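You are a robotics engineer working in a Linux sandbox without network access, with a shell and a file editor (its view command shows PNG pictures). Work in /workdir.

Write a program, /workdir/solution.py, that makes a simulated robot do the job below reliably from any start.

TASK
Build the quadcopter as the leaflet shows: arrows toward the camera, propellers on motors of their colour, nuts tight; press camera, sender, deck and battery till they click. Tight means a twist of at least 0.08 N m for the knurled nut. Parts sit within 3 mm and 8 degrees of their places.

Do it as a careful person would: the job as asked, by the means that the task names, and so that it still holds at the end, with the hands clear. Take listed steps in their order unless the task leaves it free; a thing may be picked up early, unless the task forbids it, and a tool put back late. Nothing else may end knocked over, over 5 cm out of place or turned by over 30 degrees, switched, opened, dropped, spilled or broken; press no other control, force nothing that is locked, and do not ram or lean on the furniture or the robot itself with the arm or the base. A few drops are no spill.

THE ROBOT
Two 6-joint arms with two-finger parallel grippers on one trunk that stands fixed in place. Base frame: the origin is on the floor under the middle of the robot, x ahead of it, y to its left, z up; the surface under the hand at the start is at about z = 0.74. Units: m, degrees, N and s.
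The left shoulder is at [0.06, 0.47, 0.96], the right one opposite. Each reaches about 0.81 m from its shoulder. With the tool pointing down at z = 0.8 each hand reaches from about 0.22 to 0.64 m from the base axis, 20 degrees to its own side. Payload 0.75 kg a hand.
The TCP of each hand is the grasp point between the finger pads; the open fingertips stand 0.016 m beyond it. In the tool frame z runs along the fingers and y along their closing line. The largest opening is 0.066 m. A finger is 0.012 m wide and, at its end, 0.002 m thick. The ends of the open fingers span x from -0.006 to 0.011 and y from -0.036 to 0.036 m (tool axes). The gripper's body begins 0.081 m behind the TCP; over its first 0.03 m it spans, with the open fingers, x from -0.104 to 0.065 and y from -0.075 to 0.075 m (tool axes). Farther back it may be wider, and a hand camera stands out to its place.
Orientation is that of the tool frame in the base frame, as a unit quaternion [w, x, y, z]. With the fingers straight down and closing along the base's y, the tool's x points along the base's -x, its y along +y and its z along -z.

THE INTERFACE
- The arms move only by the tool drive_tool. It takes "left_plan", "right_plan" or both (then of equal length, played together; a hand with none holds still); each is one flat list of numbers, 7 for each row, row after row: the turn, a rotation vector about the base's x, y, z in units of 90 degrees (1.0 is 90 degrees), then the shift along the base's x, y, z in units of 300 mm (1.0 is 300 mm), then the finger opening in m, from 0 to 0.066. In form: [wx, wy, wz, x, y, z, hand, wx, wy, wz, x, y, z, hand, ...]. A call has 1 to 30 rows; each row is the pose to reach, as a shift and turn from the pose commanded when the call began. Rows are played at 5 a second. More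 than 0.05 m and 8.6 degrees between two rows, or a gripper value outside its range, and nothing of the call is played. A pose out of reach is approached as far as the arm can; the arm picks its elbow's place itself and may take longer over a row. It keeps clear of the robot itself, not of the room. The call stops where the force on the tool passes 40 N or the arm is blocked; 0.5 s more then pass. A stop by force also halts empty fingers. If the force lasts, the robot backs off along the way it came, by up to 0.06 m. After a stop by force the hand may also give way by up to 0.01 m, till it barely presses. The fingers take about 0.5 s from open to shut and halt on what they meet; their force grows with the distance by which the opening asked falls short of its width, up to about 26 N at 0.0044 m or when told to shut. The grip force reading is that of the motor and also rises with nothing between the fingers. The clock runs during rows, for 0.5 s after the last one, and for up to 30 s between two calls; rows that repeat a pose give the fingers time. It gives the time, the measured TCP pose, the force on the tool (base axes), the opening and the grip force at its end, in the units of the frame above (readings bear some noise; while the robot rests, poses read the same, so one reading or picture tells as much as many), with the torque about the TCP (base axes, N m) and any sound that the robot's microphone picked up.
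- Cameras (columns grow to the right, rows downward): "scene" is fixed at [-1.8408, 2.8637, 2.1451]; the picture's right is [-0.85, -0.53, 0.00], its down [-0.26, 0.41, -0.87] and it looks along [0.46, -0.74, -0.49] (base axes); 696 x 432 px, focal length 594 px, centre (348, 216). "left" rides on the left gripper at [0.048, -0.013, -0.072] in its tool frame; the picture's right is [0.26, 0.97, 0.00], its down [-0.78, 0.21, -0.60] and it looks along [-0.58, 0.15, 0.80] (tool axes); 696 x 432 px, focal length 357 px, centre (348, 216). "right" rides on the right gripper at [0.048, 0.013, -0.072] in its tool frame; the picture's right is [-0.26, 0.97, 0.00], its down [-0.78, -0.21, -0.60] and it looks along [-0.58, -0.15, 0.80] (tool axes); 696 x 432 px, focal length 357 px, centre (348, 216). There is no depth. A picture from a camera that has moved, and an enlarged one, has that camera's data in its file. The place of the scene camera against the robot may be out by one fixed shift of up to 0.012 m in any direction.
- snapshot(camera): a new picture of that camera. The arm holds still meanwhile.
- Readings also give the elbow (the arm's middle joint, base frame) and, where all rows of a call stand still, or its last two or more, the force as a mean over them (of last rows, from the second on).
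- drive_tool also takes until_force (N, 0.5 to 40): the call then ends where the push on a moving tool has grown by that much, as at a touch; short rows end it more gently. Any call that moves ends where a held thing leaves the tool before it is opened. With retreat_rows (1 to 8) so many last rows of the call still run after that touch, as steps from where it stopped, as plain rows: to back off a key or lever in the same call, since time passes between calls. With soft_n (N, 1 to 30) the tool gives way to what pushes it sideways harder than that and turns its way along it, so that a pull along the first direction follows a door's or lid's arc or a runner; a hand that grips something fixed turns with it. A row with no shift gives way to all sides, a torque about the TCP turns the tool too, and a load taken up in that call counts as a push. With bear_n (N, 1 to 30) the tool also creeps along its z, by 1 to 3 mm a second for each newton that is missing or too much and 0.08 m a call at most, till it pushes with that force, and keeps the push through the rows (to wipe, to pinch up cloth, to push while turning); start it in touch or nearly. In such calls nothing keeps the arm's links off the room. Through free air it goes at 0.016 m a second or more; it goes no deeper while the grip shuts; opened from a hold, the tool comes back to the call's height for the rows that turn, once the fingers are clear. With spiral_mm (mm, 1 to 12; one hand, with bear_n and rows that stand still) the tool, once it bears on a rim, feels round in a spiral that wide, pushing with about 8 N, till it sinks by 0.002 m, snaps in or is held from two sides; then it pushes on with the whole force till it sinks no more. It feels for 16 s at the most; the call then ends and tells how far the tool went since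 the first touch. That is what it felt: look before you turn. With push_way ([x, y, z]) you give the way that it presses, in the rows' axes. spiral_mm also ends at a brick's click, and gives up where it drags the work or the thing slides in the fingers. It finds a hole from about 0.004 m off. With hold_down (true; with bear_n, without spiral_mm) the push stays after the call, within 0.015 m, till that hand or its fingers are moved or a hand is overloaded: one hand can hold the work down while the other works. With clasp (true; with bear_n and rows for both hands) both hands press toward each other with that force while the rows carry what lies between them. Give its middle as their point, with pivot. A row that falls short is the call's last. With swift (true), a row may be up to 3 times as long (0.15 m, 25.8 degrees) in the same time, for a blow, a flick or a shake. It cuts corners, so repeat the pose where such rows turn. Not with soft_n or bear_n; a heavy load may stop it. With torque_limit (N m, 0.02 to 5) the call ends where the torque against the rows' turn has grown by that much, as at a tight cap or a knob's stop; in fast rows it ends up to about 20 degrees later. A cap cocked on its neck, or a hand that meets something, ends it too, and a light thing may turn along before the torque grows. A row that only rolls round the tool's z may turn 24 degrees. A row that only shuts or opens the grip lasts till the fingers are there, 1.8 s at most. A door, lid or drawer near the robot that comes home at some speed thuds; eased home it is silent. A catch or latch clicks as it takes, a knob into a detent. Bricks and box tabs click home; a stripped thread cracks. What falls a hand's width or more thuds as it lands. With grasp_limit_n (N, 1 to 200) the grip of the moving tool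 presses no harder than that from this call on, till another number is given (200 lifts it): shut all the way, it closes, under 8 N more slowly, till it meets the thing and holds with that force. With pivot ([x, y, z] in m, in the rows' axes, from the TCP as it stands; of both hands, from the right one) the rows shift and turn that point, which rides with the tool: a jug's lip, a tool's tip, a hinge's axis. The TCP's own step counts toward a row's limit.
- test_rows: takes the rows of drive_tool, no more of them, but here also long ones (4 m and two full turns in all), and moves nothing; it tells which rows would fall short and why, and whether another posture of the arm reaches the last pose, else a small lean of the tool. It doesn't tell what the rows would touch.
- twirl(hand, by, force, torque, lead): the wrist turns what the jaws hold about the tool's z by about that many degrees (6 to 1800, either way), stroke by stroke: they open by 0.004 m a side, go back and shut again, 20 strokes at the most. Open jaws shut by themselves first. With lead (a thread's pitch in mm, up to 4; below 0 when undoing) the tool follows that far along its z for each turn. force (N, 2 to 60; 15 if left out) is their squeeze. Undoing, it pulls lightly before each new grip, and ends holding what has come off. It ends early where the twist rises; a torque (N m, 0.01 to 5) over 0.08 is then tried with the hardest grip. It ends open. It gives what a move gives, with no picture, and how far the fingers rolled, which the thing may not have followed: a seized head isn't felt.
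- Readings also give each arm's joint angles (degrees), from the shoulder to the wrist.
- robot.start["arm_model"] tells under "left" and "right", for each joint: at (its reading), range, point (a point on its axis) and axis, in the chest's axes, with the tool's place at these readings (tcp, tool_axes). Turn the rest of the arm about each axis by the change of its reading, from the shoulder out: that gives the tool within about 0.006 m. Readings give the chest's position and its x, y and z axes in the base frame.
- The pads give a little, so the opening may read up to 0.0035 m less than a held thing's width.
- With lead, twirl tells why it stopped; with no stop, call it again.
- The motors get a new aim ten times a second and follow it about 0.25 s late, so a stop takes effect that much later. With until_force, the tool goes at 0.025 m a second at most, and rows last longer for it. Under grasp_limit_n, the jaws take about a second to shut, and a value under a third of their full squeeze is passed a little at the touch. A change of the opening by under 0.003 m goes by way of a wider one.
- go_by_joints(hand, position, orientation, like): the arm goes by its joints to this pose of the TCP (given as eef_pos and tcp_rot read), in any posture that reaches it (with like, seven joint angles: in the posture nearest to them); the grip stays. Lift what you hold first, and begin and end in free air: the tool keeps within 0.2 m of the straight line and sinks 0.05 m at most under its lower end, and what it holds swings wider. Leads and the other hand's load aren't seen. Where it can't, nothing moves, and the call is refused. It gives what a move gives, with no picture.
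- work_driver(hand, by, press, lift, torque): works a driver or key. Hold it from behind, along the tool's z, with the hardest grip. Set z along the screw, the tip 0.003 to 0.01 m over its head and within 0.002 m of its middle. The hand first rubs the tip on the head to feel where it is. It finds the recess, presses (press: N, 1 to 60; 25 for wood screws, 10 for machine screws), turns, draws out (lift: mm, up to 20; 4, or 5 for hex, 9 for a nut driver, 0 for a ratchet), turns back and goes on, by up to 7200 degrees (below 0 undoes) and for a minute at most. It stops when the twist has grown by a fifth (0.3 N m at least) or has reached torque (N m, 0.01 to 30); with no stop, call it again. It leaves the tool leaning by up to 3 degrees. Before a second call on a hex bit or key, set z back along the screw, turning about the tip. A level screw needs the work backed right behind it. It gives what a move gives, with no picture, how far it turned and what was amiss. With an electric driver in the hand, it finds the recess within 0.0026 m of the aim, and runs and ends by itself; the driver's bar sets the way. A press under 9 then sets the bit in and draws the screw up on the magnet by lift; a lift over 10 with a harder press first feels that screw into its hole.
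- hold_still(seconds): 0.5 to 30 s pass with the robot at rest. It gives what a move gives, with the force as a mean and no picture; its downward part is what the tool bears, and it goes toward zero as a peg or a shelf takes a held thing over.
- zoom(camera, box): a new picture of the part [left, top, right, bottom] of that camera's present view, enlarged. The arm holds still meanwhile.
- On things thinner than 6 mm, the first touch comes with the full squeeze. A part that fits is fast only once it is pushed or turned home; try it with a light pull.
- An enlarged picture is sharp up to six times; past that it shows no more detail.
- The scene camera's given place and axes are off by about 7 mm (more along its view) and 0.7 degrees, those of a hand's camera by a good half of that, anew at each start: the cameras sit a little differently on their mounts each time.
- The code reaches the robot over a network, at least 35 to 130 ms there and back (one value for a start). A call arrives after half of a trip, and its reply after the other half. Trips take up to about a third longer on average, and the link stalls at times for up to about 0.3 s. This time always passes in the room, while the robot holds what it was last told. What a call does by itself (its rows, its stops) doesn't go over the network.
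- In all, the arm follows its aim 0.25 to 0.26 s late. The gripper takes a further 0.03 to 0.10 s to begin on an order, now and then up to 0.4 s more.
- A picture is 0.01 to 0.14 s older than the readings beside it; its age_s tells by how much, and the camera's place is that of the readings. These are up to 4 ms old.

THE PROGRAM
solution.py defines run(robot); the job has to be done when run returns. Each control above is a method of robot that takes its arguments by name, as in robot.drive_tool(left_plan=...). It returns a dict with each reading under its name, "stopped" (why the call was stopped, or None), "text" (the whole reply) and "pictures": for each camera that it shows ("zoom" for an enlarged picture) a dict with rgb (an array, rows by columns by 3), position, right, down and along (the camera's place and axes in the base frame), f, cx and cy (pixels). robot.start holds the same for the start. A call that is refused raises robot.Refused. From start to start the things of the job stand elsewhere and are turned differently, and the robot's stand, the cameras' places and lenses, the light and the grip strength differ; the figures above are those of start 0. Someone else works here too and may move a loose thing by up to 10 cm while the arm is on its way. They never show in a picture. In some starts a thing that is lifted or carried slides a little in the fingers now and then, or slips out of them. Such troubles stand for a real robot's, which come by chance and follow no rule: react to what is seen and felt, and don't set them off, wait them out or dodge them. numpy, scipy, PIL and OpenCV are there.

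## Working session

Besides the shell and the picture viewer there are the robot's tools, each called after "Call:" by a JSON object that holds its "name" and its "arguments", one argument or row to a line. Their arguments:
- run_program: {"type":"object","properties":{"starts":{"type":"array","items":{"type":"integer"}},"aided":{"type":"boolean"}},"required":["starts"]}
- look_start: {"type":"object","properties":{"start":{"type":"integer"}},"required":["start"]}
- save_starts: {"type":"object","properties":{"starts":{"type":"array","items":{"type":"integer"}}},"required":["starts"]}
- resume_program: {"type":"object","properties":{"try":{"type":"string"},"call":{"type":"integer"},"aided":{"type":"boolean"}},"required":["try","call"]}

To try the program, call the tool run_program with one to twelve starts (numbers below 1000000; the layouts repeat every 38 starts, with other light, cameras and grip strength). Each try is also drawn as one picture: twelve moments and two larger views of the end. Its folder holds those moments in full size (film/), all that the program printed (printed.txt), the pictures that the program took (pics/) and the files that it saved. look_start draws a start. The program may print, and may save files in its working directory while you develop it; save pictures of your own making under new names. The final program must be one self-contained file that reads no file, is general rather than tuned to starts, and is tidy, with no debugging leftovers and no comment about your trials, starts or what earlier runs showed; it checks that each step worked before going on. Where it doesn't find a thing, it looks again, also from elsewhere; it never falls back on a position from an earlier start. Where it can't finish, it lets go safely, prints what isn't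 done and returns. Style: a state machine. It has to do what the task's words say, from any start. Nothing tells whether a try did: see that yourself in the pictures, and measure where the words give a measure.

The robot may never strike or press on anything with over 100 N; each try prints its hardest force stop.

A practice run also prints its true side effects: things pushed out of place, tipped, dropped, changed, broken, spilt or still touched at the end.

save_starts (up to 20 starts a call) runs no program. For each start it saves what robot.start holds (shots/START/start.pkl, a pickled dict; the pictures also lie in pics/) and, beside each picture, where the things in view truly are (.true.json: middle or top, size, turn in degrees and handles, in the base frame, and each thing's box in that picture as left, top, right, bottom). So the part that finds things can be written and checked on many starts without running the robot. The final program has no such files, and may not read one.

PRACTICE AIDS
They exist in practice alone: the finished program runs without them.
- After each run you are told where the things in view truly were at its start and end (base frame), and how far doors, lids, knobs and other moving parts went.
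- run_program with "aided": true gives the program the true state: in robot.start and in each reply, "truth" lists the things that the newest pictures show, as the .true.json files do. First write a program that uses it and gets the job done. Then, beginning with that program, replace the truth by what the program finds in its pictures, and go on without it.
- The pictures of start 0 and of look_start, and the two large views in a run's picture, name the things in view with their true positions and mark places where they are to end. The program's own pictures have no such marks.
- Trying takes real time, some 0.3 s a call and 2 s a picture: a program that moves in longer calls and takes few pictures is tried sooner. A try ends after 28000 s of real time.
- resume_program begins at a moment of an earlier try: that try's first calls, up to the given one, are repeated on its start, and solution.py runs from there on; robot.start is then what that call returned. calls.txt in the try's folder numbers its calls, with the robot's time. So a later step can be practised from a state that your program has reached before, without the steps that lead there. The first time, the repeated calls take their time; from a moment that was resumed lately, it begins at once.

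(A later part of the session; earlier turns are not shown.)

```bash
cd /workdir; cat src/i_plan.py src/j_hand.py
```

```text
# ---------------------------------------------------------------------------- planning

REGRASP, FRAME_MOVE, EASY_REACH = 4.0, 8.0, 572.0
FINGER_ROOM = ((13, 3, 0.0), (8, 1, 1.5), (5, 0, 5.0), (3, 0, 9.0))

Move = namedtuple('Move', 'cost thing hand grasp start start_gap goal goal_gap index dragged step')


class Planner:
    """Chooses the next pick and place. A leaning tool, tight room and each regrasp add cost."""

    def __init__(self, room, hands):
        self.room, self.hands = room, hands

    @staticmethod
    def finger_room(tools, width, heights):
        """For each tool pose, the cost of the room round it and how far the fingers may open."""
        cost, gap = np.full(len(tools), np.inf), np.zeros(len(tools))
        for extra, margin, price in FINGER_ROOM:
            tips, body = gripper_points(width + 2 * margin + 2, width + extra)
            which = np.flatnonzero(np.isinf(cost))
            which = which[heights.clearance(apply_all(tools[which], tips), margin) > -1.8]
            which = which[heights.clearance(apply_all(tools[which], body), margin + 2) > margin]
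            cost[which], gap[which] = price, extra
        return cost, gap

    def ways(self, kind, grasps, poses, heights):
        """Cost, finger gap and best symmetry of each grasp, for each pose of a part and each hand."""
        tools = poses[:, None, None] @ kind.symmetries[:, None] @ np.array([g.T for g in grasps])
        widths = np.broadcast_to([g.width for g in grasps], tools.shape[:3])
        tilt, roll = np.degrees(np.arccos(np.clip([-tools[..., 2, 2], tools[..., 2, 1]], -1, 1)))
        level = (tilt < 53) & (np.abs(roll - 90) < 30)
        cost, gap = np.full((2, *tilt.shape), np.inf), np.zeros(tilt.shape)
        for own, hand in zip(cost, self.hands):
            q = hand.joints_for(tools[level])
            strain = 0.002 * np.abs(q[:, 5]) + 3 * ramp(q[:, 2], 46, 24) ** 2 + ramp(np.abs(q[:, 5]), 155, 169)
            reached = hand.reaches(tools[level]) & hand.reaches(raised(tools[level], 50))
            own[level] = np.where(reached, strain, np.inf)
        for width in {g.width for g in grasps}:
            which = np.isfinite(cost).any(0) & (widths == width)
            price, gap[which] = self.finger_room(tools[which], width, heights)
            cost[:, which] += price
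        cost += (tilt / 20) ** 2 + ((roll - 90) / 15) ** 2 + [g.cost / 2 for g in grasps]
        best = cost.argmin(2)
        gap = gap[np.arange(len(poses))[:, None], best, np.arange(len(grasps))]
        return np.array([cost.min(2), gap, best]).transpose(0, 2, 1, 3)

    def spots(self, part, heights):
        """Free places to set a part down, upright or as it lies: between the hands and near it."""
        kind, side = part.kind, np.sign(part.T[1, 3])
        grid = np.array([(x, y, 0.0) for x in range(250, 600, 14) for y in range(-448, 449, 14)])
        grid[:, 2] = self.room.floor(grid)
        between = np.max([np.linalg.norm(grid - SHOULDER[hand], axis=1) for hand in HANDS], 0)
        near = np.linalg.norm(grid - [380, 250 * side, TABLE], axis=1)
        rest = max(kind.rests, key=lambda R: R[2] @ part.T[2, :3])
        turns = [rz(yaw) for yaw in range(0, kind.period or 1, 30)]
        if abs(part.T[2, 2]) < 0.7 and len(kind.rests) > 1:
            turns += [rz(yaw) @ (rest if kind.period else rx(90)) for yaw in range(0, 360, 30)]
        poses = []
        for R in turns:
            middle = R @ kind.shape.middle * [1, 1, 0] + (kind.shape.corners @ R[2]).min() * UP
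            points = grid[:, None] + kind.shape.points @ R.T - middle
            free = (heights.under(points, 10) <= grid[:, 2:]).all(1)
            free &= on_map(self.room.bare, points - [15, 0, 0]).all(1)
            for distance, count in ((between, 6), (near, 3)):
                left = free.copy()
                for _ in range(count):
                    if left.any():
                        point = grid[left][distance[left].argmin()]
                        left &= np.linalg.norm(grid - point, axis=1) > 30
                        poses.append(pose(point - middle, R))
        return np.array(poses).reshape(-1, 4, 4)

    def transfer(self, thing, goals, heights, extra=0.0, dragged=False):
        """The first move of the cheapest way to bring a thing to one of the goals, or None."""
        kind, grasps = thing.kind, thing.kind.tugs() if dragged else thing.kind.grasps
        holder = [hand for hand in self.hands if hand.load is thing]
        grasps = grasps + [Grasp(inv(hand.hold), hand.held_width, 0) for hand in holder]
        start = self.ways(kind, grasps, thing.T[None], heights)[:, 0]
        for hand in holder:
            start[0] = np.inf
            start[:, self.hands.index(hand), -1] = 0
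        ends, extra = self.ways(kind, grasps, goals, heights), extra + np.zeros(len(goals))
        direct = (start[0] + ends[0]).min(initial=np.inf)
        if direct > REGRASP + 1 and thing is not self.room.frame and not dragged:
            spots = self.spots(thing, heights)
            stops = self.ways(kind, grasps, spots, heights)
            onward = ends[0].min(0, initial=np.inf)
            for _ in range(2):
                rest = (stops[0] + onward).min((1, 2)) + REGRASP
                onward = np.minimum(onward, (stops[0] + rest[:, None, None]).min(0, initial=np.inf))
            goals, ends, extra = np.r_[goals, spots], np.hstack([ends, stops]), np.r_[extra, rest]
        total = start[0] + ends[0] + extra[:, None, None]
        if not np.isfinite(total).any():
            return None
        index, hand, grasp = np.unravel_index(total.argmin(), total.shape)
        (_, start_gap, first), (_, goal_gap, last) = start[:, hand, grasp], ends[:, index, hand, grasp]
        first, last = kind.symmetries[[int(first), int(last)]]
        return Move(total.min(), thing, self.hands[hand], grasps[grasp]._replace(T=last @ grasps[grasp].T),
                    thing.T @ first @ inv(last), start_gap, goals[index], goal_gap, index, dragged, None)

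    def mounting(self, steps, without=()):
        """The cheapest move toward one of some steps of the same kind, or None."""
        frame = self.room.frame.T
        steps = [step for step in steps if step.kind is not NUT or any(
            hand.reaches(raised(frame @ step.seat @ grasp_pose(yaw, 0, 4), 15), 42)
            for hand in self.hands for yaw in (0, 180))]
        goals = np.array([frame @ step.seat for step in steps]).reshape(-1, 4, 4)
        parts = self.room.loose(steps[0].kind) if steps else []
        parts = [hand.load for hand in self.hands if hand.load in parts] or parts
        moves = [self.transfer(part, goals, self.room.heights([part, *without])) for part in parts]
        move = min(filter(None, moves), key=lambda move: move.cost, default=None)
        return move._replace(step=steps[move.index]) if move and move.index < len(steps) else move

    def clearing(self, part, keep_free=()):
        """A move that takes a loose part to a free spot, or None."""
        others = [thing for thing in self.room.things() if thing is not part]
        spots = self.spots(part, Heights(self.room.ground, others + list(keep_free)))
        distance = np.linalg.norm(spots[:, :2, 3] - part.T[:2, 3], axis=1)
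        extra = distance / 100 + 9 * (distance < 50) * bool(keep_free)
        return self.transfer(part, spots, self.room.heights([part]), extra)

    def unblocking(self, steps):
        """A move that takes away the neighbour that is in the way of the next step, or None."""
        for part in self.room.loose(steps[0].kind):
            for other in self.room.loose():
                gap = norm(other.middle - part.middle) - other.shape.radius - part.shape.radius
                if other is not part and gap < 60 and self.mounting(steps, [other]):
                    move = self.clearing(other, [part])
                    if move:
                        return move
        return None

    def effort(self, places, steps):
        """A rough cost of the coming steps, for each place of the frame."""
        total = np.zeros(len(places))
        for order, step in enumerate(steps):
            costs, reaches = [], []
            for hand in HANDS:
                out = ((places @ step.seat)[:, :3, 3] - SHOULDER[hand]) * [1, 1, 0]
                reaches.append(np.linalg.norm(out, axis=1) - EASY_REACH)
                along = [np.abs((unit(out) * (places[:, :3, :3] @ rz(yaw)[:, 0])).sum(1))
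                         for hold in step.kind.holds
                         for yaw in range(hold[0], hold[0] + 180, step.kind.period or 15)]
                sine = reaches[-1] / (215 * np.max(along, 0) + 1)
                far = [norm((part.middle - SHOULDER[hand])[:2]) > 640
                       for part in self.room.loose(step.kind)] or [0]
                costs.append(2 * (np.degrees(np.arcsin(sine.clip(0, 1))) / 20) ** 2
                             + 5 * np.mean(far) + 0.3 * ramp(reaches[-1], -40, 0))
            unturnable = 12 * (step.kind is NUT) * (np.min(reaches, 0) > 0)
            total += 0.9 ** order * np.minimum(np.min(costs, 0) + unturnable, 14)
        return total

    def frame_places(self):
        """The places where the frame could stand if no loose part were in the way."""
        room, frame = self.room, self.room.frame
        points = room.points_of(frame)
        points = points[np.abs(points[:, :2]).max(1) > 75][::2]
        feet = np.array([(x, y, 0.0) for x, y in MOTORS])
        fixed, places = Heights(room.ground, room.trays), []
        grid = np.array([pose([x, y, TABLE]) for x in range(300, 561, 10) for y in range(-300, 301, 12)])
        for yaw in range(0, 360, 10):
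            row = grid @ pose(R=rz(yaw))
            row = row[on_map(room.bare, apply_all(row, feet) - [24, 0, 0]).all(1)]
            places.append(row[fixed.clearance(apply_all(row, points), 9) > -1])
        return np.concatenate(places)

    def blocking(self, thing, places):
        """Which loose parts are in the way of a thing, for each of some places."""
        shadow = Heights(0 * self.room.ground, self.room.with_riders(thing))
        back, loose = thing.T @ np.linalg.inv(places), self.room.loose()
        blocked = np.zeros((len(places), len(loose)), bool)
        for column, part in zip(blocked.T, loose):
            if part is not thing:
                column[:] = shadow.under(apply_all(back @ part.T, part.shape.points), 12).max(1) > TABLE
        return blocked

    def making_room(self, move, places):
        """The move itself if these places are free for its thing, else one that clears them."""
        thing = move.thing
        parts = itertools.compress(self.room.loose(), self.blocking(thing, places).any(0))
        ghosts = [Thing(rider.shape, shifted(place @ inv(thing.T) @ rider.T, [7 * i, 7 * j, 0]))
                  for place in places for rider in self.room.with_riders(thing) for i, j in CORNERS]
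        moves = [self.clearing(part, ghosts) for part in parts] + [move]
        return moves[0] if all(moves) else None

    def relocating(self, steps, ready, needed):
        """A move toward a place of the frame that is better, or one that works at all, or None."""
        room, frame, here = self.room, self.room.frame, self.room.frame.T
        places = self.frame_places()
        blocked = self.blocking(frame, places)
        in_hand = any(hand.load is frame for hand in self.hands)
        extra = (self.effort(places, steps) + (1000 if in_hand else 5) * blocked.sum(1)
                 + np.linalg.norm((places - here) @ np.diag([40, 0, 0, 1]), axis=(1, 2)) / 200)
        limit = np.inf if needed else self.effort(here[None], steps)[0] - FRAME_MOVE
        for _ in range(6):
            best = np.argsort(extra)[:400]
            best = best[extra[best] < limit]
            move = self.transfer(frame, places[best], room.heights(room.assembly()), extra[best])
            if not move or move.cost > limit:
                return self.dragging(frame) if len(best) and not move and not in_hand else None
            place = places[best[move.index]]
            in_the_way = list(itertools.compress(room.loose(), blocked[best[move.index]]))
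            room.put(frame, place)
            works = (not ready or any(part.kind is ready[0].kind for part in in_the_way)
                     or self.mounting(ready, in_the_way))
            room.put(frame, here)
            move = works and self.making_room(move, place[None])
            if move:
                return move
            extra[np.linalg.norm((places - place) @ [100, 0, 0, 1], axis=1) < 35] = np.inf
        return None

    def dragging(self, thing):
        """A move that slides a thing toward the robot if no hand can lift it, or None."""
        room, kind = self.room, thing.kind
        heights, fixed = room.heights(room.with_riders(thing)), Heights(room.ground, room.trays)
        if np.isfinite(self.ways(kind, kind.grasps, thing.T[None], heights)[0]).any():
            return None
        lanes, extra = [], []
        for angle, length in itertools.product(range(105, 256, 15), (25, 45, 70)):
            lane = np.array([shifted(thing.T, part * length * rz(angle)[:, 0]) for part in (0.3, 0.6, 1)])
            if fixed.clearance(apply_all(lane, room.points_of(thing)), 3).min() > -3:
                lanes.append(lane)
                extra.append(min(self.ways(kind, kind.grasps, lane[2:], fixed)[0].min(), 20 - length / 20)
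                             + 5 * self.blocking(thing, lane).any(0).sum())
        move = lanes and self.transfer(thing, np.array(lanes)[:, 2], heights, np.array(extra), True)
        return self.making_room(move, lanes[move.index]) if move else None

    def dropping(self, load):
        """A move that frees the hand, or None."""
        return self.relocating([], [], True) if load is self.room.frame else self.clearing(load)

    def plan(self, steps):
        """The next move for the steps that are still to do, or None."""
        kind = steps[0].kind
        ready = [step for step in steps if step.kind is kind and not step.part]
        for hand in self.hands:
            if hand.load is self.room.frame:
                return self.relocating(steps, [], True)
            if hand.load:
                return hand.load.kind is kind and self.mounting(ready) or self.clearing(hand.load)
        return (self.relocating(steps, ready, False) or self.mounting(ready) or self.unblocking(ready)
                or next(filter(None, map(self.dragging, self.room.loose(kind))), None)
                or self.relocating(steps, ready, True))
# ---------------------------------------------------------------------------- a hand in the room

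class Hand(Arm):
    """An arm that finds its way through the room and knows what it holds, and how."""

    def __init__(self, robot, hand, room):
        super().__init__(robot, hand)
        self.room, self.load, self.hold, self.held_width = room, None, None, 0.0
        self.rest = pose([300, 470 * SIDE[hand], 1020], ry(180))

    @property
    def dropped(self):
        return self.load is not None and (
            'left the tool' in self.stopped or self.width < 0.6 * self.held_width)

    def play(self, aims, openings=None, **options):
        done = super().play(aims, openings, **options)
        if self.load:
            self.room.put(self.load, self.tool @ self.hold)
        if self.dropped:
            raise Trouble(f'the {self.load.kind.name} slipped out of the fingers')
        return done

    def clearances(self, tools, heights, margin=10):
        """How far the gripper and its load stay above everything, at each of some poses."""
        width = round(self.width) if self.load else OPEN
        points = np.concatenate(gripper_points(width, width))[::2]
        if self.load:
            points = np.r_[points, apply(self.hold, self.room.points_of(self.load))]
        return heights.clearance(apply_all(np.array(tools), points), margin)

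    def obstacles(self):
        return self.room.heights(self.room.with_riders(self.load) if self.load else ())

    def within_reach(self, T, inward=0.0):
        """A pose drawn toward the shoulder by so much, or as far as it takes to reach it."""
        toward = unit((SHOULDER[self.hand] - T[:3, 3]) * [1, 1, 0])
        poses = np.array([shifted(T, toward * (inward + more)) for more in range(0, 90, 3)])
        return poses[(self.joints_for(poses)[:, 2] > 22).argmax()]

    def above(self, T, least):
        """The lowest free pose that is at least so high over T."""
        poses = [raised(T, least + more) for more in range(0, 80, 5)]
        free = self.clearances(poses, self.obstacles(), 6) > 7
        return self.within_reach(poses[free.argmax()])

    def travel(self, T, opening=None):
        """Goes to a pose in free air by the lowest way that clears everything."""
        if not self.aim_known:
            self.jump(self.within_reach(raised(self.tool, 15)))
        heights, ends, best = self.obstacles(), (self.tool, T), (-np.inf, [T])
        first, last = np.minimum(self.clearances(ends, heights) - 3, 16)
        low = min(end[2, 3] for end in ends)
        for lift, inward in sorted(itertools.product(range(0, 300, 12), (0, 50, 130)), key=sum):
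            turns = [self.within_reach(raised(end, max(0, low + lift - end[2, 3])), inward) for end in ends]
            q = self.joints_for(np.array([ends[0], *turns, T]))
            if not np.isfinite(q).all():
                continue
            spare = min(self.clearances([forward(self.hand, between + self.offsets) for between in
                                         np.linspace(a, b, 3 + int(norm((b - a) * [2, 2, 2, 1, 1, 0.5]) / 4))],
                                        heights).min() - wanted
                        for a, b, wanted in zip(q, q[1:], (first, 16, last)))
            if spare > best[0]:
                best = spare, [way for way, end in zip(turns, ends) if norm(way - end) > 3] + [T]
            if spare >= 0:
                break
        self.follow(best[1], 15 if self.load is self.room.frame else 40, opening, free=False)

    def withdraw(self, height=45.0):
        self.line(self.above(self.tool, height), 12, free=self.load is not self.room.frame)

    def park(self):
        if norm(self.tool - self.rest) > 25:
            self.travel(self.rest, None if self.load else OPEN)

    def viewpoints(self, point, distance, count):
        """Free poses that show a point from different sides and with different rolls of the wrist."""
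        angles = np.array(list(itertools.product(range(-180, 180, 10), range(-35, 41, 5))))
        sight = self.mount[:3, 3] + distance * unit([-0.54, 0.14 * SIDE[self.hand], 0.83])
        poses = np.array([pose(point, rz(yaw) @ ry(180 - pitch)) for yaw, pitch in angles]) @ pose(-sight)
        good = self.reaches(poses) & (self.clearances(poses, self.obstacles(), 20) > 40)
        good &= poses[:, 0, 3] - 100 * poses[:, 0, 2] > 240
        rolls = self.joints_for(poses)[:, 5]
        for k, roll in enumerate(np.linspace(-125, 125, count) * (1 if self.q[5] < 0 else -1)):
            if good.any():
                misfit = np.abs(rolls - roll) + 1.5 * np.abs(angles[:, 1] - (-30, 10)[k % 2])
                best = np.where(good, misfit, np.inf).argmin()
                good &= np.abs(angles - angles[best]).sum(1) > 20
                yield poses[best]

    def look_from(self, T):
        self.travel(T, None if self.load else OPEN)
        return self.look()
```

```bash
cd /workdir; cat src/k_job.py
```

```text
# ---------------------------------------------------------------------------- the job

State = enum.Enum('State', 'START SURVEY CALIBRATE CHOOSE SEARCH APPROACH GRASP DRAG CARRY SET_DOWN '
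                           'ALIGN INSERT PRESS RELEASE INSPECT SCREW RECOVER CHECK FINISH DONE')

SURVEY_POSES = ((0, 230, -22), (0, 420, -20), (-5, 530, -5), (-20, 540, 0), (-22, 430, -20),
                (-35, 270, -22), (-55, 380, -20), (-40, 480, -15), (-35, 610, 20), (-48, 580, 10),
                (-62, 500, -10))
MOST_MOVES, MOST_SURVEYS = 24, 3
TIGHT, WRIST_FRICTION = 0.08, 0.06


class Job:
    """The state machine. Each state is the method of its name and returns the next state."""

    def __init__(self, robot):
        self.robot, self.room = robot, Room()
        self.hands = [Hand(robot, hand, self.room) for hand in HANDS]
        self.planner = Planner(self.room, self.hands)
        self.calibration = Calibration(self.hands)
        self.steps = leaflet(FRAMES[0])
        self.hand, self.move, self.lost, self.views = self.hands[0], None, None, []
        self.looked, self.moves, self.surveys = None, 0, 0

    def run(self):
        state = State.START
        while state is not State.DONE:
            try:
                state = getattr(self, state.name.lower())()
            except (Trouble, self.robot.Refused) as trouble:
                print(f'{state.name}: {trouble}')
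                self.moves += 1
                if state is State.FINISH:
                    break
                state = State.RECOVER if self.moves <= MOST_MOVES else State.FINISH
        left = [step.kind.name for step in self.steps if not step.done]
        print('Not done: ' + ', '.join(left) if left else 'The quadcopter is built.')

    # ---- helpers

    def use(self, hand):
        """Makes one hand the working one, with the other out of its way."""
        self.hand = hand
        for other in self.hands:
            if other is not hand:
                other.park()
        return hand

    def nearest_hand(self, point):
        return min(self.hands, key=lambda hand: (not hand.load, norm(point - SHOULDER[hand.hand])))

    def lose(self, thing):
        self.lost = thing
        if thing in self.room.parts:
            self.room.parts.remove(thing)

    def finished(self, step):
        step.done = True
        self.moves = self.surveys = 0

    def shows(self, thing, view):
        """Whether enough of the frame should show past the fingers and their load to fit it."""
        return Outline(thing.shape, thing.T, view, self.room.around(thing)).weight.sum() > 55

    def see(self, thing, views, reach, cov=None):
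        """Corrects a thing's pose from close views, the newest first; False if it isn't there."""
        kind, T = thing.kind, thing.T
        if cov is None:
            T, cov = self.room.expected(thing, reach)
        turns = (0, -reach / 2.5, reach / 2.5) if reach > 6 and kind.period else (0,)
        fit = locate(kind.shape, [nudged(T, [0, 0, angle, 0, 0, 0]) for angle in turns], views, cov,
                     reach, self.room.around(thing))
        if not kind.period:
            fit.T[:3, :3] = swing(T[:3, 2], fit.T[:3, 2]) @ T[:3, :3]
        if fit.quality > kind.quality:
            self.room.put(thing, fit.T)
        return fit.quality > kind.quality

    def must_see(self, thing, views, reach):
        if not (self.see(thing, views, reach) or self.see(thing, views[:1], 2.5 * reach)):
            self.lose(thing)
            raise Trouble(f'the {thing.kind.name} is not where it was')

    def see_load(self, view, cov=None):
        """Corrects how the load sits in the fingers. Unless it has slid, its distance is kept."""
        hand, load, before = self.hand, self.hand.load, self.hand.load.T
        sight, steady = unit(load.middle - view.eye), spread(0.7, 1, 1, 1)
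        steady[3:, 3:] -= 0.998 * np.outer(sight, sight)
        seen = self.see(load, [view], 3, steady if cov is None else cov)
        if not seen or cov is None and norm(difference(load.T, before) / [3, 3, 3, 1, 1, 1]) > 1:
            self.see(load, [view], 10, spread(8, 8, 4, 3))
        hand.hold = inv(hand.tool) @ load.T

    def misfit(self, view, reach=3):
        """The turn and shift from the load to its seat, as a view shows them."""
        frame = self.room.frame
        self.see_load(view)
        if self.shows(frame, view):
            self.must_see(frame, [view], reach)
        return difference(frame.T @ self.move.step.seat, self.hand.load.T)

    def over_goal(self, height):
        """The tool's pose with its load so high over its goal."""
        goal = self.room.frame.T @ self.move.step.seat if self.move.step else self.move.goal
        return raised(goal @ inv(self.hand.hold), height)

    def sight_frame(self, view):
        """The fit of the frame in a view from afar, or None."""
        frame, cov = self.room.frame, spread(3, 10, 50, 10)
        riders = [(part.shape, part.seat) for part in self.room.assembly()[1:]]
        fit, kind = find_frame(view, cov, frame and frame.T, riders)
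        if frame and (fit.quality < 0.3 or kind is not frame.kind):
            fit = locate(frame.shape, [on_table(frame.T)], [view], spread(2, 3, 10, 5), 15,
                         self.room.around(frame))
        if fit.quality < 0.3:
            return None
        if not frame:
            self.room.frame, self.steps = Thing(kind.shape, fit.T, kind), leaflet(kind)
        return fit

    def calibrate_on(self, view):
        self.views.append(view)
        fit = self.sight_frame(view)
        if fit:
            self.calibration.add(view, fit)
            self.room.frame.T = self.calibration.place

    def take_stock(self, views):
        """Finds the frame, if it is lost, and missing parts. True if nothing is lost any more."""
        room = self.room
        if self.lost is room.frame:
            fit = max(filter(None, map(self.sight_frame, views)), key=lambda f: f.quality, default=None)
            if fit:
                room.put(room.frame, on_table(fit.T))
                self.lost = None
        missing = self.lost and self.lost is not room.frame and room.missing(self.lost.kind)
        room.find_parts(views)
        if missing and room.missing(self.lost.kind) < missing:
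            self.lost = None
        return not self.lost

    # ---- looking around

    def start(self):
        for hand in self.hands:
            picture = self.robot.start['pictures'][hand.hand]
            hand.mount, hand.gain = find_mount(hand.hand, picture), white_balance([picture['rgb']])
            hand.follow([hand.rest], opening=OPEN)
            hand.jump(hand.rest)
        return State.SURVEY

    def survey(self):
        """Sweeps both hands over the table, each time a little differently."""
        first = not self.room.trays
        self.views, self.surveys = [], self.surveys + 1
        if self.surveys > MOST_SURVEYS:
            return State.FINISH
        aside = (0, 1, -1)[(self.surveys - first) % 3]
        for hand in self.hands:
            self.use(hand)
            for azimuth, radius, pitch in SURVEY_POSES:
                R = rz((azimuth + 7 * aside) * SIDE[hand.hand])
                T = pose(SHOULDER[hand.hand] + R @ [radius, 0, 30], R @ ry(180 - pitch) @ rz(40 * aside))
                if first:
                    hand.follow([T], free=False)
                    self.calibrate_on(hand.look())
                else:
                    self.views.append(hand.look_from(T))
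        if first:
            return State.CALIBRATE if self.room.frame else State.SURVEY
        self.take_stock(self.views)
        if self.lost is self.room.frame:
            return State.SURVEY
        self.lost = None
        return State.CHOOSE

    def calibrate(self):
        """Views the frame from all round to find the joints' offsets, then maps the table."""
        for hand in self.hands[::-1]:
            for T in self.use(hand).viewpoints(self.room.frame.T[:3, 3], 280, 6):
                self.calibrate_on(hand.look_from(T))
        for view in self.views:
            view.move(forward(view.arm.hand, view.q + view.arm.offsets))
        self.room.survey(self.views)
        self.room.find_parts(self.views)
        return State.SURVEY if any(map(self.room.missing, KIT)) else State.CHOOSE

    def search(self):
        """Looks round the place where a thing was lost."""
        point = np.r_[self.lost.middle[:2], TABLE]
        hand = self.use(self.nearest_hand(point))
        views = [hand.look_from(T) for T in hand.viewpoints(point, 250, 4)]
        return State.CHOOSE if self.take_stock(views) else State.SURVEY

    def choose(self):
        steps = [step for step in self.steps if not step.done]
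        self.views, self.moves = [], self.moves + 1
        if not steps:
            return State.CHECK
        if self.moves > MOST_MOVES:
            return State.FINISH
        if self.lost:
            return State.SEARCH
        if any(step.part for step in steps) and not self.hand.load:
            return State.SCREW
        if not self.room.loose(steps[0].kind):
            return State.SURVEY
        self.move = self.planner.plan(steps)
        if not self.move:
            print(f'There is no way to fit the {steps[0].kind.name}.')
            self.lose(self.room.loose(steps[0].kind)[0])
            return State.SEARCH
        self.take_over()
        return State.CARRY if self.hand.load else State.APPROACH

    def take_over(self):
        """Takes on the planned move's hand and its choice among the thing's like-looking poses."""
        self.room.put(self.move.thing, self.move.start)
        if self.use(self.move.hand).load:
            self.hand.hold = inv(self.move.grasp.T)

    # ---- picking up

    def approach(self):
        """Goes over the thing and looks whether it is still there, with room round it."""
        hand, move, thing, kind = self.hand, self.move, self.move.thing, self.move.thing.kind
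        hand.travel(hand.above(move.start @ move.grasp.T, 45), OPEN)
        self.views = [hand.look()]
        self.room.see_trays(self.views[0])
        self.must_see(thing, self.views, 14)
        if kind.twins:
            poses = [thing.T @ pose(R=rz(yaw)) for yaw in (0, *kind.twins)]
            thing.T = poses[agreement(kind.shape, poses, self.views).argmax()]
        tool, heights = thing.T @ move.grasp.T, self.room.heights(self.room.with_riders(thing))
        gap = self.planner.finger_room(tool[None], move.grasp.width, heights)[1][0]
        if norm(difference(thing.T, move.start)) > 12 or not hand.reaches(tool, 21):
            return State.CHOOSE
        if gap < min(move.start_gap, 8) and self.looked is not thing:
            self.looked = thing
            return State.CHOOSE
        self.move = move._replace(start_gap=gap or move.start_gap)
        return State.GRASP

    def grasp(self):
        """Goes down round the thing under the camera's eye, and shuts the fingers."""
        hand, thing, grasp = self.hand, self.move.thing, self.move.grasp
        hand.line(raised(thing.T @ grasp.T, 16), 20, opening=grasp.width + 14)
        self.views.insert(0, hand.look())
        self.must_see(thing, self.views, 5)
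        if self.move.start_gap < FINGER_ROOM[0][0]:
            hand.settle(raised(thing.T @ grasp.T, 13), opening=grasp.width + self.move.start_gap)
        for _ in range(2):
            hand.settle(thing.T @ grasp.T)
            self.must_see(thing, [hand.look()], 3)
            if norm((thing.T @ grasp.T - hand.tool)[:3, 3]) < 3:
                break
        else:
            raise Trouble(f'the fingers did not get round the {thing.kind.name}')
        hold = inv(hand.tool) @ thing.T
        hand.grip(0)
        if self.move.dragged:
            return State.DRAG
        if not -4 < hand.width - grasp.width < 1.5:
            raise Trouble(f'the fingers shut to {hand.width:.1f} mm on the {thing.kind.name}')
        hold[1, 3] = inv(grasp.T)[1, 3]
        hand.load, hand.hold, hand.held_width = thing, hold, grasp.width
        self.room.put(thing, hand.tool @ hold)
        hand.withdraw(22)
        self.see_load(hand.look(), spread(1.5, 3, 1, 0.15))
        return State.CARRY

    def drag(self):
        hand, move = self.hand, self.move
        way = (move.goal - move.start)[:3, 3]
        hand.line(shifted(hand.tool, way), 6, free=False)
        self.room.put(move.thing, shifted(move.thing.T, way))
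        hand.grip(move.grasp.width + move.goal_gap)
        hand.withdraw()
        self.lose(move.thing)
        return State.SEARCH

    def carry(self):
        hand, step = self.hand, self.move.step
        hand.travel(hand.above(self.over_goal(0), 14 + (step.kind.entry if step else 8)))
        return State.ALIGN if step else State.SET_DOWN

    def set_down(self):
        hand = self.hand
        self.see_load(hand.look())
        hand.line(self.over_goal(6), 8, free=False)
        hand.line(self.over_goal(0), 3, free=False)
        hand.bear(2, apply(hand.tool, TIP))
        return State.RELEASE

    # ---- fitting

    def align(self):
        """Brings the part just over its pins or its pocket."""
        hand, entry = self.hand, self.move.step.kind.entry
        hand.sounds, view = '', hand.look()
        if not self.shows(self.room.frame, view):
            aside = hand.above(shifted(hand.tool, 35 * unit(hand.tool[:3, 0] * [1, 1, 0])), 5)
            self.misfit(hand.look_from(aside), 12)
            view = hand.look_from(hand.above(self.over_goal(0), entry + 10))
        misfit = self.misfit(view, 12)
        if norm(misfit[:5]) > 6 or -misfit[5] > entry + 24:
            hand.line(self.over_goal(entry + 10), 10)
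            self.misfit(hand.look())
        hand.line(self.over_goal(entry + 2), 8)
        return State.INSERT

    def insert(self):
        """Bears lightly and slides by what the camera shows till the part sinks and comes to rest."""
        hand, kind = self.hand, self.move.step.kind
        stuck, push, lowest = 0, 3.5, np.inf
        for _ in range(26):
            misfit = self.misfit(hand.look())
            height, touches = -misfit[5], hand.force[2] > 3.8
            sinks, lowest = height < lowest - 0.9, min(height, lowest)
            stuck = 0 if sinks else stuck + touches
            push = np.clip(push + (4.5 - hand.force[2]) * (0.4 if touches or not sinks else 0), 1.5, 8)
            if norm(misfit[3:5]) > 6 or norm(misfit[:2]) > 9 or stuck > 10:
                break
            if 'snap' in hand.sounds or height < (2.6 if stuck > 2 else 1.9 if touches else 0.4):
                return State.PRESS if kind.clicks else State.RELEASE
            if 4 < height < kind.entry - 4.5 and sinks:
                hand.line(raised(hand.tool, max(-0.5 - height, -18)), 5, free=False)
                continue
            wobble = min(0.4 * max(stuck - 1, 0), 1.5) * rz(137 * stuck)[:2, 0]
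            gain = 1 if touches else 0.7
            slide = np.r_[misfit[2] * (kind.period > 0), gain * misfit[3:5] + wobble]
            hand.bear(push, hand.load.T[:3, 3], slide)
        raise Trouble(f'the {kind.name} does not go in')

    def press(self):
        """Presses ever harder till the part clicks."""
        hand, forces = self.hand, [27, 21, 15, 10, 6]
        while 'snap' not in hand.sounds:
            if not forces:
                raise Trouble(f'the {hand.load.kind.name} does not click')
            hand.bear(forces.pop(), hand.load.T[:3, 3], rows=2)
        return State.RELEASE

    def release(self):
        hand, move = self.hand, self.move
        hand.bear(1, apply(hand.tool, TIP))
        hand.load = None
        hand.grip(move.grasp.width + min(move.goal_gap, 8))
        self.room.put(move.thing, self.over_goal(0) @ hand.hold)
        hand.withdraw(35)
        return State.INSPECT

    def inspect(self):
        """Looks whether the thing has stayed where it was put."""
        hand, thing, step = self.hand, self.move.thing, self.move.step
        hand.grip(OPEN)
        views = [hand.look()]
        self.must_see(thing, views, 5)
        if step:
            self.must_see(self.room.frame, views, 5)
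            if not self.sits(thing, step.seat, views[0]):
                raise Trouble(f'the {thing.kind.name} does not sit in its place')
            step.part, thing.seat = thing, step.seat
            if step.kind is not NUT:
                self.finished(step)
        return State.CHOOSE

    def sits(self, part, seat, view):
        """Whether a part is seen in its seat. Along the line of sight a picture tells less."""
        misfit = difference(part.T, self.room.frame.T @ seat)
        sight = unit(part.middle - view.eye)
        return (norm(misfit[:3]) < 7 and norm(np.cross(misfit[3:], sight)) < 2
                and abs(misfit[3:] @ sight) < 5)

    # ---- screwing

    def on_nut(self, nut, roll):
        """The tool's pose upright on a nut, with the nut on the wrist's axis."""
        T = pose(nut.T[:3, 3] + (TIP[2] + 4) * UP, ry(180))
        return T @ pose(R=rz(roll - self.hand.joints_for(T)[5]))

    def screw(self):
        """Turns a nut down stroke by stroke till it is tight."""
        step = next(step for step in self.steps if step.part and not step.done)
        nut, frame = step.part, self.room.frame
        hand = self.use(self.nearest_hand(nut.middle))
        hand.travel(hand.above(self.on_nut(nut, -160), 20), 34)
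        self.must_see(frame, [hand.look()], 10)
        hand.line(self.on_nut(nut, -166), 8)
        for _ in range(14):
            self.must_see(frame, [hand.look()], 4)
            if norm((self.on_nut(nut, -166) - hand.tool)[:3, 3] * [1, 1, 0.5]) > 1.3:
                hand.settle(self.on_nut(nut, -166))
            hand.roll(168, 0, torque_limit=0.06)
            if not 12 < hand.width < 18:
                step.part = None
                self.lose(nut)
                raise Trouble('the fingers missed the nut')
            if hand.stopped and self.tighten():
                break
            nut.seat = raised(nut.seat, max(-0.73, NUT_TIGHT - nut.seat[2, 3]))
            hand.roll(-166, 30)
        else:
            raise Trouble('the nut does not get tight')
        hand.grip(30)
        hand.withdraw(35)
        nut.seat = step.seat = raised(step.seat, NUT_TIGHT - NUT_LOOSE)
        self.finished(step)
        return State.CHOOSE

    def tighten(self):
        """Turns on by small steps till the wrist feels that the nut is tight; False if it runs on."""
        hand = self.hand
        for _ in range(5):
            if hand.twist() > TIGHT + WRIST_FRICTION:
                return True
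            hand.roll(min(hand.aim[5] + 2.5, 175), 0)
        return False

    # ---- ending

    def recover(self):
        """Gets the working hand back into free air."""
        hand = self.hand
        if hand.dropped:
            self.lose(hand.load)
            hand.load = None
        if not hand.load:
            hand.grip(hand.width + 8)
        if hand.clearances([hand.tool], hand.obstacles())[0] < 12:
            hand.withdraw(15)
        return State.CHOOSE

    def check(self):
        """Looks the finished quadcopter over from several sides."""
        frame = self.room.frame
        hand = self.use(self.nearest_hand(frame.middle))
        views = [hand.look_from(T) for T in hand.viewpoints(frame.middle, 230, 3)]
        self.see(frame, views, 6)
        for step in self.steps:
            if step.seat[2, 3] >= MOTOR_TOP:
                near = best_views(views, step.part.middle, step.part.shape.radius, 3) or views
                step.done = self.see(step.part, near, 3) and self.sits(step.part, step.seat, near[0])
        return State.FINISH

    def finish(self):
        """Sets down what is still held and takes the hands away."""
        if self.hand.load:
            self.move = self.planner.dropping(self.hand.load)
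            if self.move:
                self.take_over()
                self.carry()
                self.set_down()
                self.release()
        for hand in self.hands:
            hand.park()
        return State.DONE


def run(robot):
    Job(robot).run()
```

```bash
cd /workdir/dev; cat dbg.py ed.py sm.py mf.py rp.py build.py; ls ../runs | tail -30
```

```text
import sys,time,pickle,traceback
sys.path.insert(0,'/workdir/dev')
from rec import Rec
np.set_printoptions(precision=1,suppress=True,linewidth=170)
def run(robot):
    robot=Rec(robot); real=sys.stdout; sys.stdout=open('out.txt','w',buffering=1); t0=time.time(); fits=open('fits.pkl','wb'); job=Job(robot); cur=[None]; G=globals()
    def wrap(name):
        f=getattr(Job,name)
        def g(s):
            robot.tag=name; m=s.move
            if name=='approach' or name=='carry' and cur[0]=='choose':
                print(f"MOVE {m.thing.kind.name} {m.hand.hand} cost {m.cost:.1f} tilt",*[round(180-tilt_of(T@m.grasp.T)) for T in(m.start,m.goal)],'gaps',m.start_gap,m.goal_gap,'from',m.start[:3,3],'to',m.goal[:3,3],'seat' if m.step else 'drag' if m.dragged else 'spot')
            if name=='choose': pickle.dump(dict(n=robot._n,ground=s.room.ground[::4,::4],bare=s.room.bare[::4,::4],F=s.room.frame.T,trays=[t.T for t in s.room.trays],parts=[(t.kind.name,t.T,t.seat) for t in s.room.parts],done=[x.done for x in s.steps],arms={h.hand:(h.offsets,h.mount,h.gain) for h in s.hands}),open(f'state{robot._n:04d}.pkl','wb'))
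            print(f'#{robot._n} {name} {time.time()-t0:.0f}s'); cur[0]=name
            r=f(s)
            if name=='screw': print('   NOTE twist',getattr(s,'tw',0),s.hand.sounds)
            if name in('insert','press'): print('   sounds',s.hand.sounds,'F',s.hand.force,'tq',s.hand.torque.round(2).tolist())
            if name=='calibrate': print('   offsets',*[h.offsets for h in s.hands],np.array(s.calibration.trusts),'missing',[k.name for k in KIT if s.room.missing(k)])
            return r
        setattr(Job,name,g)
    for st in State:
        if st.name!='DONE': wrap(st.name.lower())
    look=Arm.look
    def look2(s):
        v=look(s); v.n=robot._n-1; v.width=s.width; pickle.dump(dict(view=v.n,hand=s.hand,tool=v.tool,q=s.q,mount=s.mount,gain=s.gain,width=s.width,f=v.f,tag=cur[0]),fits); return v
    Arm.look=look2
    loc=G['locate']; names={k.shape:k.name for k in [*KIT,*FRAMES]}
    def locate2(shape,guesses,views,cov,reach,others=(),**kw):
        f=loc(shape,guesses,views,cov,reach,others,**kw); nm=names.get(shape)
        pickle.dump(dict(fit=nm,views=[v.n for v in views],T=f.T,guess=guesses[0],cov=cov,reach=reach,q=f.quality,support=f.support,others=[(names.get(a),T) for a,T in others if a in names],tag=cur[0]),fits); fits.flush()
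        print(f'     {views[0].n} {nm} q{f.quality:.2f} s{f.support:.0f}',difference(f.T,guesses[0])); return f
    G['locate']=locate2
    mf=Job.misfit
    def misfit2(s,*a):
        m=mf(s,*a); print('   MISFIT',s.hand.load.kind.name,m,'F',s.hand.force,s.hand.sounds); pickle.dump(dict(misfit=m,kind=s.hand.load.kind.name,n=robot._n-1,tool=s.hand.tool,hand=s.hand.hand,tag=cur[0],hold=s.hand.hold),fits); return m
    Job.misfit=misfit2
    tw=Arm.twist
    def tw2(s): t=tw(s); job.tw=round(t,2); print('     twist',job.tw); return t
    Arm.twist=tw2
    if 'PATCH' in G: PATCH(job,robot)
    try: job.run()
    except Exception: traceback.print_exc(file=sys.stdout); print('CRASH',file=real)
    print('left',sum(not s.done for s in job.steps),f'{time.time()-t0:.0f}s cpu {time.process_time():.0f}',file=real)
def sub(f,a,b,n=1):
    import glob
    p=glob.glob(f'/workdir/src/{f}*.py')[0]; s=open(p).read(); assert s.count(a)==n,(f,a[:50],s.count(a)); open(p,'w').write(s.replace(a,b))
def fn(f,name,new):
    """replace a def (method or function) by new text"""
    import glob,re
    p=glob.glob(f'/workdir/src/{f}*.py')[0]; L=open(p).read().split('\n'); I=[i for i,l in enumerate(L) if re.match(rf'\s*(def|class) {name}\b',l)]; assert len(I)==1,(name,I)
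    i=I[0]; ind=len(L[i])-len(L[i].lstrip()); j=i+1
    while j<len(L) and (not L[j].strip() or len(L[j])-len(L[j].lstrip())>ind): j+=1
    while not L[j-1].strip(): j-=1
    open(p,'w').write('\n'.join(L[:i]+(new.strip('\n').split('\n') if new else [])+L[j+(not new)*(1+(ind==0)):]))
"""sm.py run_dir... [-v]: one line per move; without -v only the unusual ones"""
import sys,re,glob
v='-v' in sys.argv
for a in [x for x in sys.argv[1:] if x[0]!='-']:
  for d in sorted(glob.glob('/workdir/runs/'+a+('' if 'start' in a else '_*'))):
    L=open(d+'/out.txt').read().split('\n'); out=[]; cur=None; last=None
    def new(t,n):
        global cur
        cur=dict(t=t,n=n,ins=0,notes=[],last='',snap=''); out.append(cur)
    new('begin',0); n=0; t=0
    for l in L:
        m=re.match(r'#(\d+) (\w+) (\d+)s',l)
        if m:
            n=int(m[1]); t=m[3]; last=m[2]
            if m[2] in('screw','check','finish'): new(m[2],n)
            elif m[2] in('search','drag','push') or m[2]=='survey' and n>10: cur['notes'].append(f'{m[2]}#{n}')
        elif l.startswith('MOVE'):
            m=re.match(r'MOVE (.*) (left|right) cost (\S+) tilt (\S+) (\S+) gaps (\S+) (\S+) .* (\w+)$',l)
            new(f'{m[1]} {m[2][0]} {m[8]} t{m[4]}/{m[5]} g{float(m[6]):.0f}/{float(m[7]):.0f}',n)
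        elif 'MISFIT' in l: cur['ins']+=1; cur['last']=re.sub(r'\s+',' ',re.search(r'\[.*?\]',l)[0])
        elif l.startswith('   sounds'): cur['snap']=l.split('F')[0][9:].strip()
        elif l.startswith('   NOTE'): cur['last']+=l[7:]
        elif l.startswith('   ') and 'File' not in l or not l: pass
        else: cur['notes'].append(re.sub(r'the |where it was','',l[:80])+f'#{n}')
    print('==',d[14:],f'{n} calls {t}s moves {len(out)}')
    key=lambda c:(c['t'][:8],re.sub(r'[#\d.]+','',str(c['notes']))); prev=[]
    for c in out:
        prev.append(key(c))
        if c['notes'] and prev.count(key(c))>2: continue
        if v or c['notes'] or c['ins']>13: print(f" #{c['n']} {c['t']}",f"n{c['ins']}" if c['ins'] else '',c['last'],c['snap'],' | '.join(c['notes']))
"""mf.py run a-b ...: compact misfit trace"""
import sys,re
L=open(f'/workdir/runs/{sys.argv[1]}/out.txt').read().split('\n')
for a in sys.argv[2:]:
    a,b=map(int,a.split('-')); n=0; o=[]; q=[]
    for l in L:
        m=re.match(r'     (\d+) (.*) q(\S+) s(\d+)',l)
        if m: n=int(m[1]); q.append(m[3][1:]+'/'+m[4])
        if 'MISFIT' in l:
            v,F=[x.split() for x in re.findall(r'\[(.*?)\]',l)]
            if a<=n<=b: o.append(f"{n} t{float(v[0]):.0f},{float(v[1]):.0f} {v[3]},{v[4]},{v[5]} F{float(F[2]):.0f}"+(' '+' '.join(q) if len(q)>2 and len(q)<5 else ''))
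        if not m: q=[]
    print(' | '.join(o),'\n')
"""replay helpers. CLI: rp.py run cols size n[:name]... -> /tmp/m.png (name: crop round that fit; '-' no overlay)"""
from dv import *
KINDS={k.name:k for k in [*KIT,FRAMES[0]]}
class Run:
    def __init__(s,d):
        s.d=d if d[0]=='/' else '/workdir/runs/'+d; s.V={}; s.fits=[]; s.mis=[]
        with open(s.d+'/fits.pkl','rb') as f:
            while True:
                try: e=pickle.load(f)
                except Exception: break
                if 'view' in e: s.V[e['view']]=e
                elif 'fit' in e: s.fits.append(e)
                else: s.mis.append(e)
        s._log=None; s.kinds=dict(KINDS)
        f=[f for f in s.fits if f['fit']=='frame' and f['q']>0.3]
        if f: f=f[0]; s.kinds['frame']=max(FRAMES,key=lambda k:refine(k.shape,f['T'],[s.view(f['views'][0])],f['T'],f['cov'],rounds=((3,1,1),)).quality)
    @property
    def log(s):
        s._log=s._log or load(s.d); return s._log
    def view(s,n):
        e=s.V[n]; rgb=cv2.imread(glob.glob(f'{s.d}/img/{n:04d}_*.jpg')[0])[...,::-1].copy()
        v=View(dict(rgb=rgb,f=e['f'],cx=348,cy=216),e['gain'],e['mount'],e['tool'],Shape(finger_solids(e['width'],0.8))); v.n=n; v.hand=e['hand']; v.q=e['q']; v.width=e['width']; return v
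    def others(s,f): return [(s.kinds[a].shape,T) for a,T in f['others']]
    def at(s,n,name=None): return [f for f in s.fits if f['views'][0]==n and (not name or name in f['fit'])]
    def state(s,n): return pickle.load(open(max(f for f in glob.glob(s.d+'/state*.pkl') if int(f[-8:-4])<=n),'rb'))
    def show(s,n,name=None,size=400,overlay=True):
        v=s.view(n); fs=list({f['fit']:f for f in s.at(n,name)}.values()); k=3 if name else 2
        im=cv2.resize(v.rgb[...,::-1],None,fx=k,fy=k,interpolation=cv2.INTER_CUBIC); allp=[]
        for f in fs:
            sh=s.kinds[f['fit']].shape; o=Outline(sh,f['T'],v,s.others(f),most=2000); allp.append(v.project(apply(f['T'],sh.corners))[0]*k)
            if len(o.points)<2 or not overlay: continue
            o.measure(f['T'],3); m,w,_=o.residuals(f['T'],0.8); P=(o.place(f['T'])[0]+0.5)*k-0.5
            for p,ww in zip(P,w/o.weight): cv2.circle(im,(int(p[0]*16),int(p[1]*16)),12 if name else 22,(255,255,0) if ww>0.3 else (255,0,255),-1,cv2.LINE_AA,4)
        if name:
            P=np.concatenate(allp); c=(P.min(0)+P.max(0))/2; z=max(P.max(0)-P.min(0))*1.3+60
            im=cv2.warpAffine(im,np.array([[size/z,0,size/2-c[0]*size/z],[0,size/z,size/2-c[1]*size/z]]),(size,size),flags=cv2.INTER_AREA)
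        else: im=cv2.resize(im,(size,size*432//696),interpolation=cv2.INTER_AREA)
        return label(im,f"{n} {s.V[n]['tag']} "+' '.join(f"{f['fit'][:5]} {f['q']:.2f}/{f['support']:.0f}" for f in fs))
if __name__=='__main__':
    r=Run(sys.argv[1]); ims=[]
    for a in sys.argv[4:]:
        n,_,name=a.strip('-').partition(':'); ims.append(r.show(max(k for k in r.V if k<=int(n) and (not name or r.at(k,name))),name,int(sys.argv[3]),a[-1]!='-'))
    sheet(ims,int(sys.argv[2]))
import glob,sys,os
src='\n\n'.join(open(f).read() for f in sorted(glob.glob('/workdir/src/*.py')))
open('/workdir/dev/core.py','w').write(src)
if len(sys.argv)>1:
    extra='' if sys.argv[1]=='final' else '\n\n'+open(sys.argv[1]).read()
    open('/workdir/solution.py','w').write(src+extra)
018_start20
018_start21
018_start22
018_start23
018_start24
018_start25
019_start26
019_start27
019_start28
019_start29
019_start30
019_start31
019_start32
019_start33
019_start34
019_start35
019_start36
019_start37
020_start0
020_start1
021_start0
021_start10
021_start2
021_start23
021_start27
021_start3
021_start4
021_start5
021_start6
021_start7
```

```bash
cd /workdir/dev; python sm.py 021 | cut -c1-260 | head -150
```

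```text
== 021_start0 850 calls 1692s moves 28
 #850 finish    The quadcopter is built.#850
== 021_start10 371 calls 626s moves 8
 #150 flight board l seat t15/15 g13/13 n20 [-0.1 1.7 0.1 -0.4 0.4 -3. ]  INSERT: flight board does not go in#162 | There is no way to fit flight board.#200 | search#200 | survey#208 | survey#253 | survey#299 | SURVEY: flight board slipped out of fingers#299 |
 #331 flight board r seat t0/0 g13/13    CARRY: flight board slipped out of fingers#347 | search#349
 #359 flight board r seat t0/0 g13/13    APPROACH: flight board is not #360 | search#363 | survey#371
 #371 finish    Not done: flight board, camera, sender, standoff, standoff, standoff, standoff, #371
== 021_start2 1022 calls 1860s moves 29
 #514 green propeller r seat t0/0 g13/13 n17 [ 0.8 1.9 0.2 -0. 0.2 -0. ]  
 #840 nut l seat t40/40 g13/13 n10 [-2.4 5.1 0.8 1. 4.4 -0.4]  INSPECT: nut is not #874 | search#877 | survey#885 | survey#930 | survey#976 | survey#1022
 #1022 finish    Not done: nut, battery#1022
== 021_start23 857 calls 1659s moves 29
 #857 finish    The quadcopter is built.#857
== 021_start27 985 calls 1978s moves 33
 #259 sender r seat t40/50 g13/13 n17 [-2. 1.4 -0.2 1. -0.6 -0.2] snap 
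 #479 blue propeller r seat t0/0 g13/13 n19 [-0.2 -1.1 0.2 -1. -0.1 0.4]  
 #985 finish    The quadcopter is built.#985
== 021_start3 258 calls 467s moves 5
 #103 power board l seat t30/30 g13/13 n21 [-1.3 1.2 0. -0.1 0.4 -3.7]  INSERT: power board does not go in#119 | There is no way to fit power board.#159 | search#159 | survey#167 | survey#212 | survey#258
 #258 finish    Not done: power board, spacer, flight board, camera, sender, standoff, standoff,#258
== 021_start4 643 calls 967s moves 17
 #147 flight board l seat t20/20 g13/13 n22 [-1.6 1.2 -0.1 -0.5 0.2 -3.7]  INSERT: flight board does not go in#160
 #202 flight board l seat t22/21 g0/8 n17 [-0.1 0.8 -0. -0.3 0.1 -3.4]  INSERT: flight board does not go in#205
 #643 finish    Not done: flight board, camera, sender, standoff, standoff, standoff, standoff, #643
== 021_start5 1411 calls 2631s moves 38
 #191 camera l seat t15/15 g13/8 n21 [-0.1 -0.1 -0. -0.6 -1.2 -4.3]  INSERT: camera does not go in#205
 #245 camera l seat t15/15 g0/8 n16 [ 0.7 -0.1 0.3 -1.4 0.2 -4.3]  INSERT: camera does not go in#248
 #519 blue propeller r seat t0/0 g13/13 n10 [ -5. 30.2 -0.5 2.7 -2.2 -11.1]  INSERT: blue propeller does not go in#534 | There is no way to fit blue propeller.#552 | search#552 | survey#560
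 #606 blue propeller r seat t1/0 g13/13 n23 [-1. 3.6 0.3 0.1 0.5 -8.1]  INSERT: frame is not #611 | search#655
 #663 blue propeller r seat t1/0 g13/13 n23 [ 0.1 6. 0.8 -0.2 0.8 -6.8]  INSERT: frame is not #668 | search#712
 #898 blue propeller r seat t1/0 g13/13 n10 [-0.3 -2.5 -0. -0.2 1.2 -2.3]  INSPECT: blue propeller does not sit in its place#921
 #954 green propeller r seat t0/0 g13/13 n7 [-0.5 -0. 0. -0.7 -0.5 0.2]  survey#983
 #1411 finish    Not done: green propeller#1411
== 021_start6 862 calls 1568s moves 33
 #363 deck l seat t0/0 g13/13    CARRY: deck slipped out of fingers#373 | search#375
 #730 nut l seat t10/10 g13/13    GRASP: nut is not #733 | search#741
 #749 nut l seat t0/0 g13/13    GRASP: nut is not #751 | search#758
 #850 nut l seat t0/0 g13/13    GRASP: nut is not #852
 #862 finish    Not done: nut, nut, battery#862
== 021_start7 1063 calls 2166s moves 36
 #94 frame r spot t0/0 g13/13    CARRY: frame slipped out of fingers#106 | search#109
 #179 flight board l seat t5/5 g13/13    CARRY: flight board slipped out of fingers#190 | search#192
 #235 camera l spot t0/0 g13/13    GRASP: camera is not #237 | search#240
 #786 nut l drag t20/20 g5/13    drag#796 | search#799
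 #807 nut r seat t5/5 g13/13    GRASP: fingers did not get round nut#810
 #818 nut r seat t5/5 g13/13    ALIGN: frame is not #830 | search#831 | survey#839
 #885 nut r seat t10/6 g0/13    ALIGN: frame is not #886 | search#887 | survey#895
 #1063 finish    Not done: blue propeller, blue propeller#1063
```

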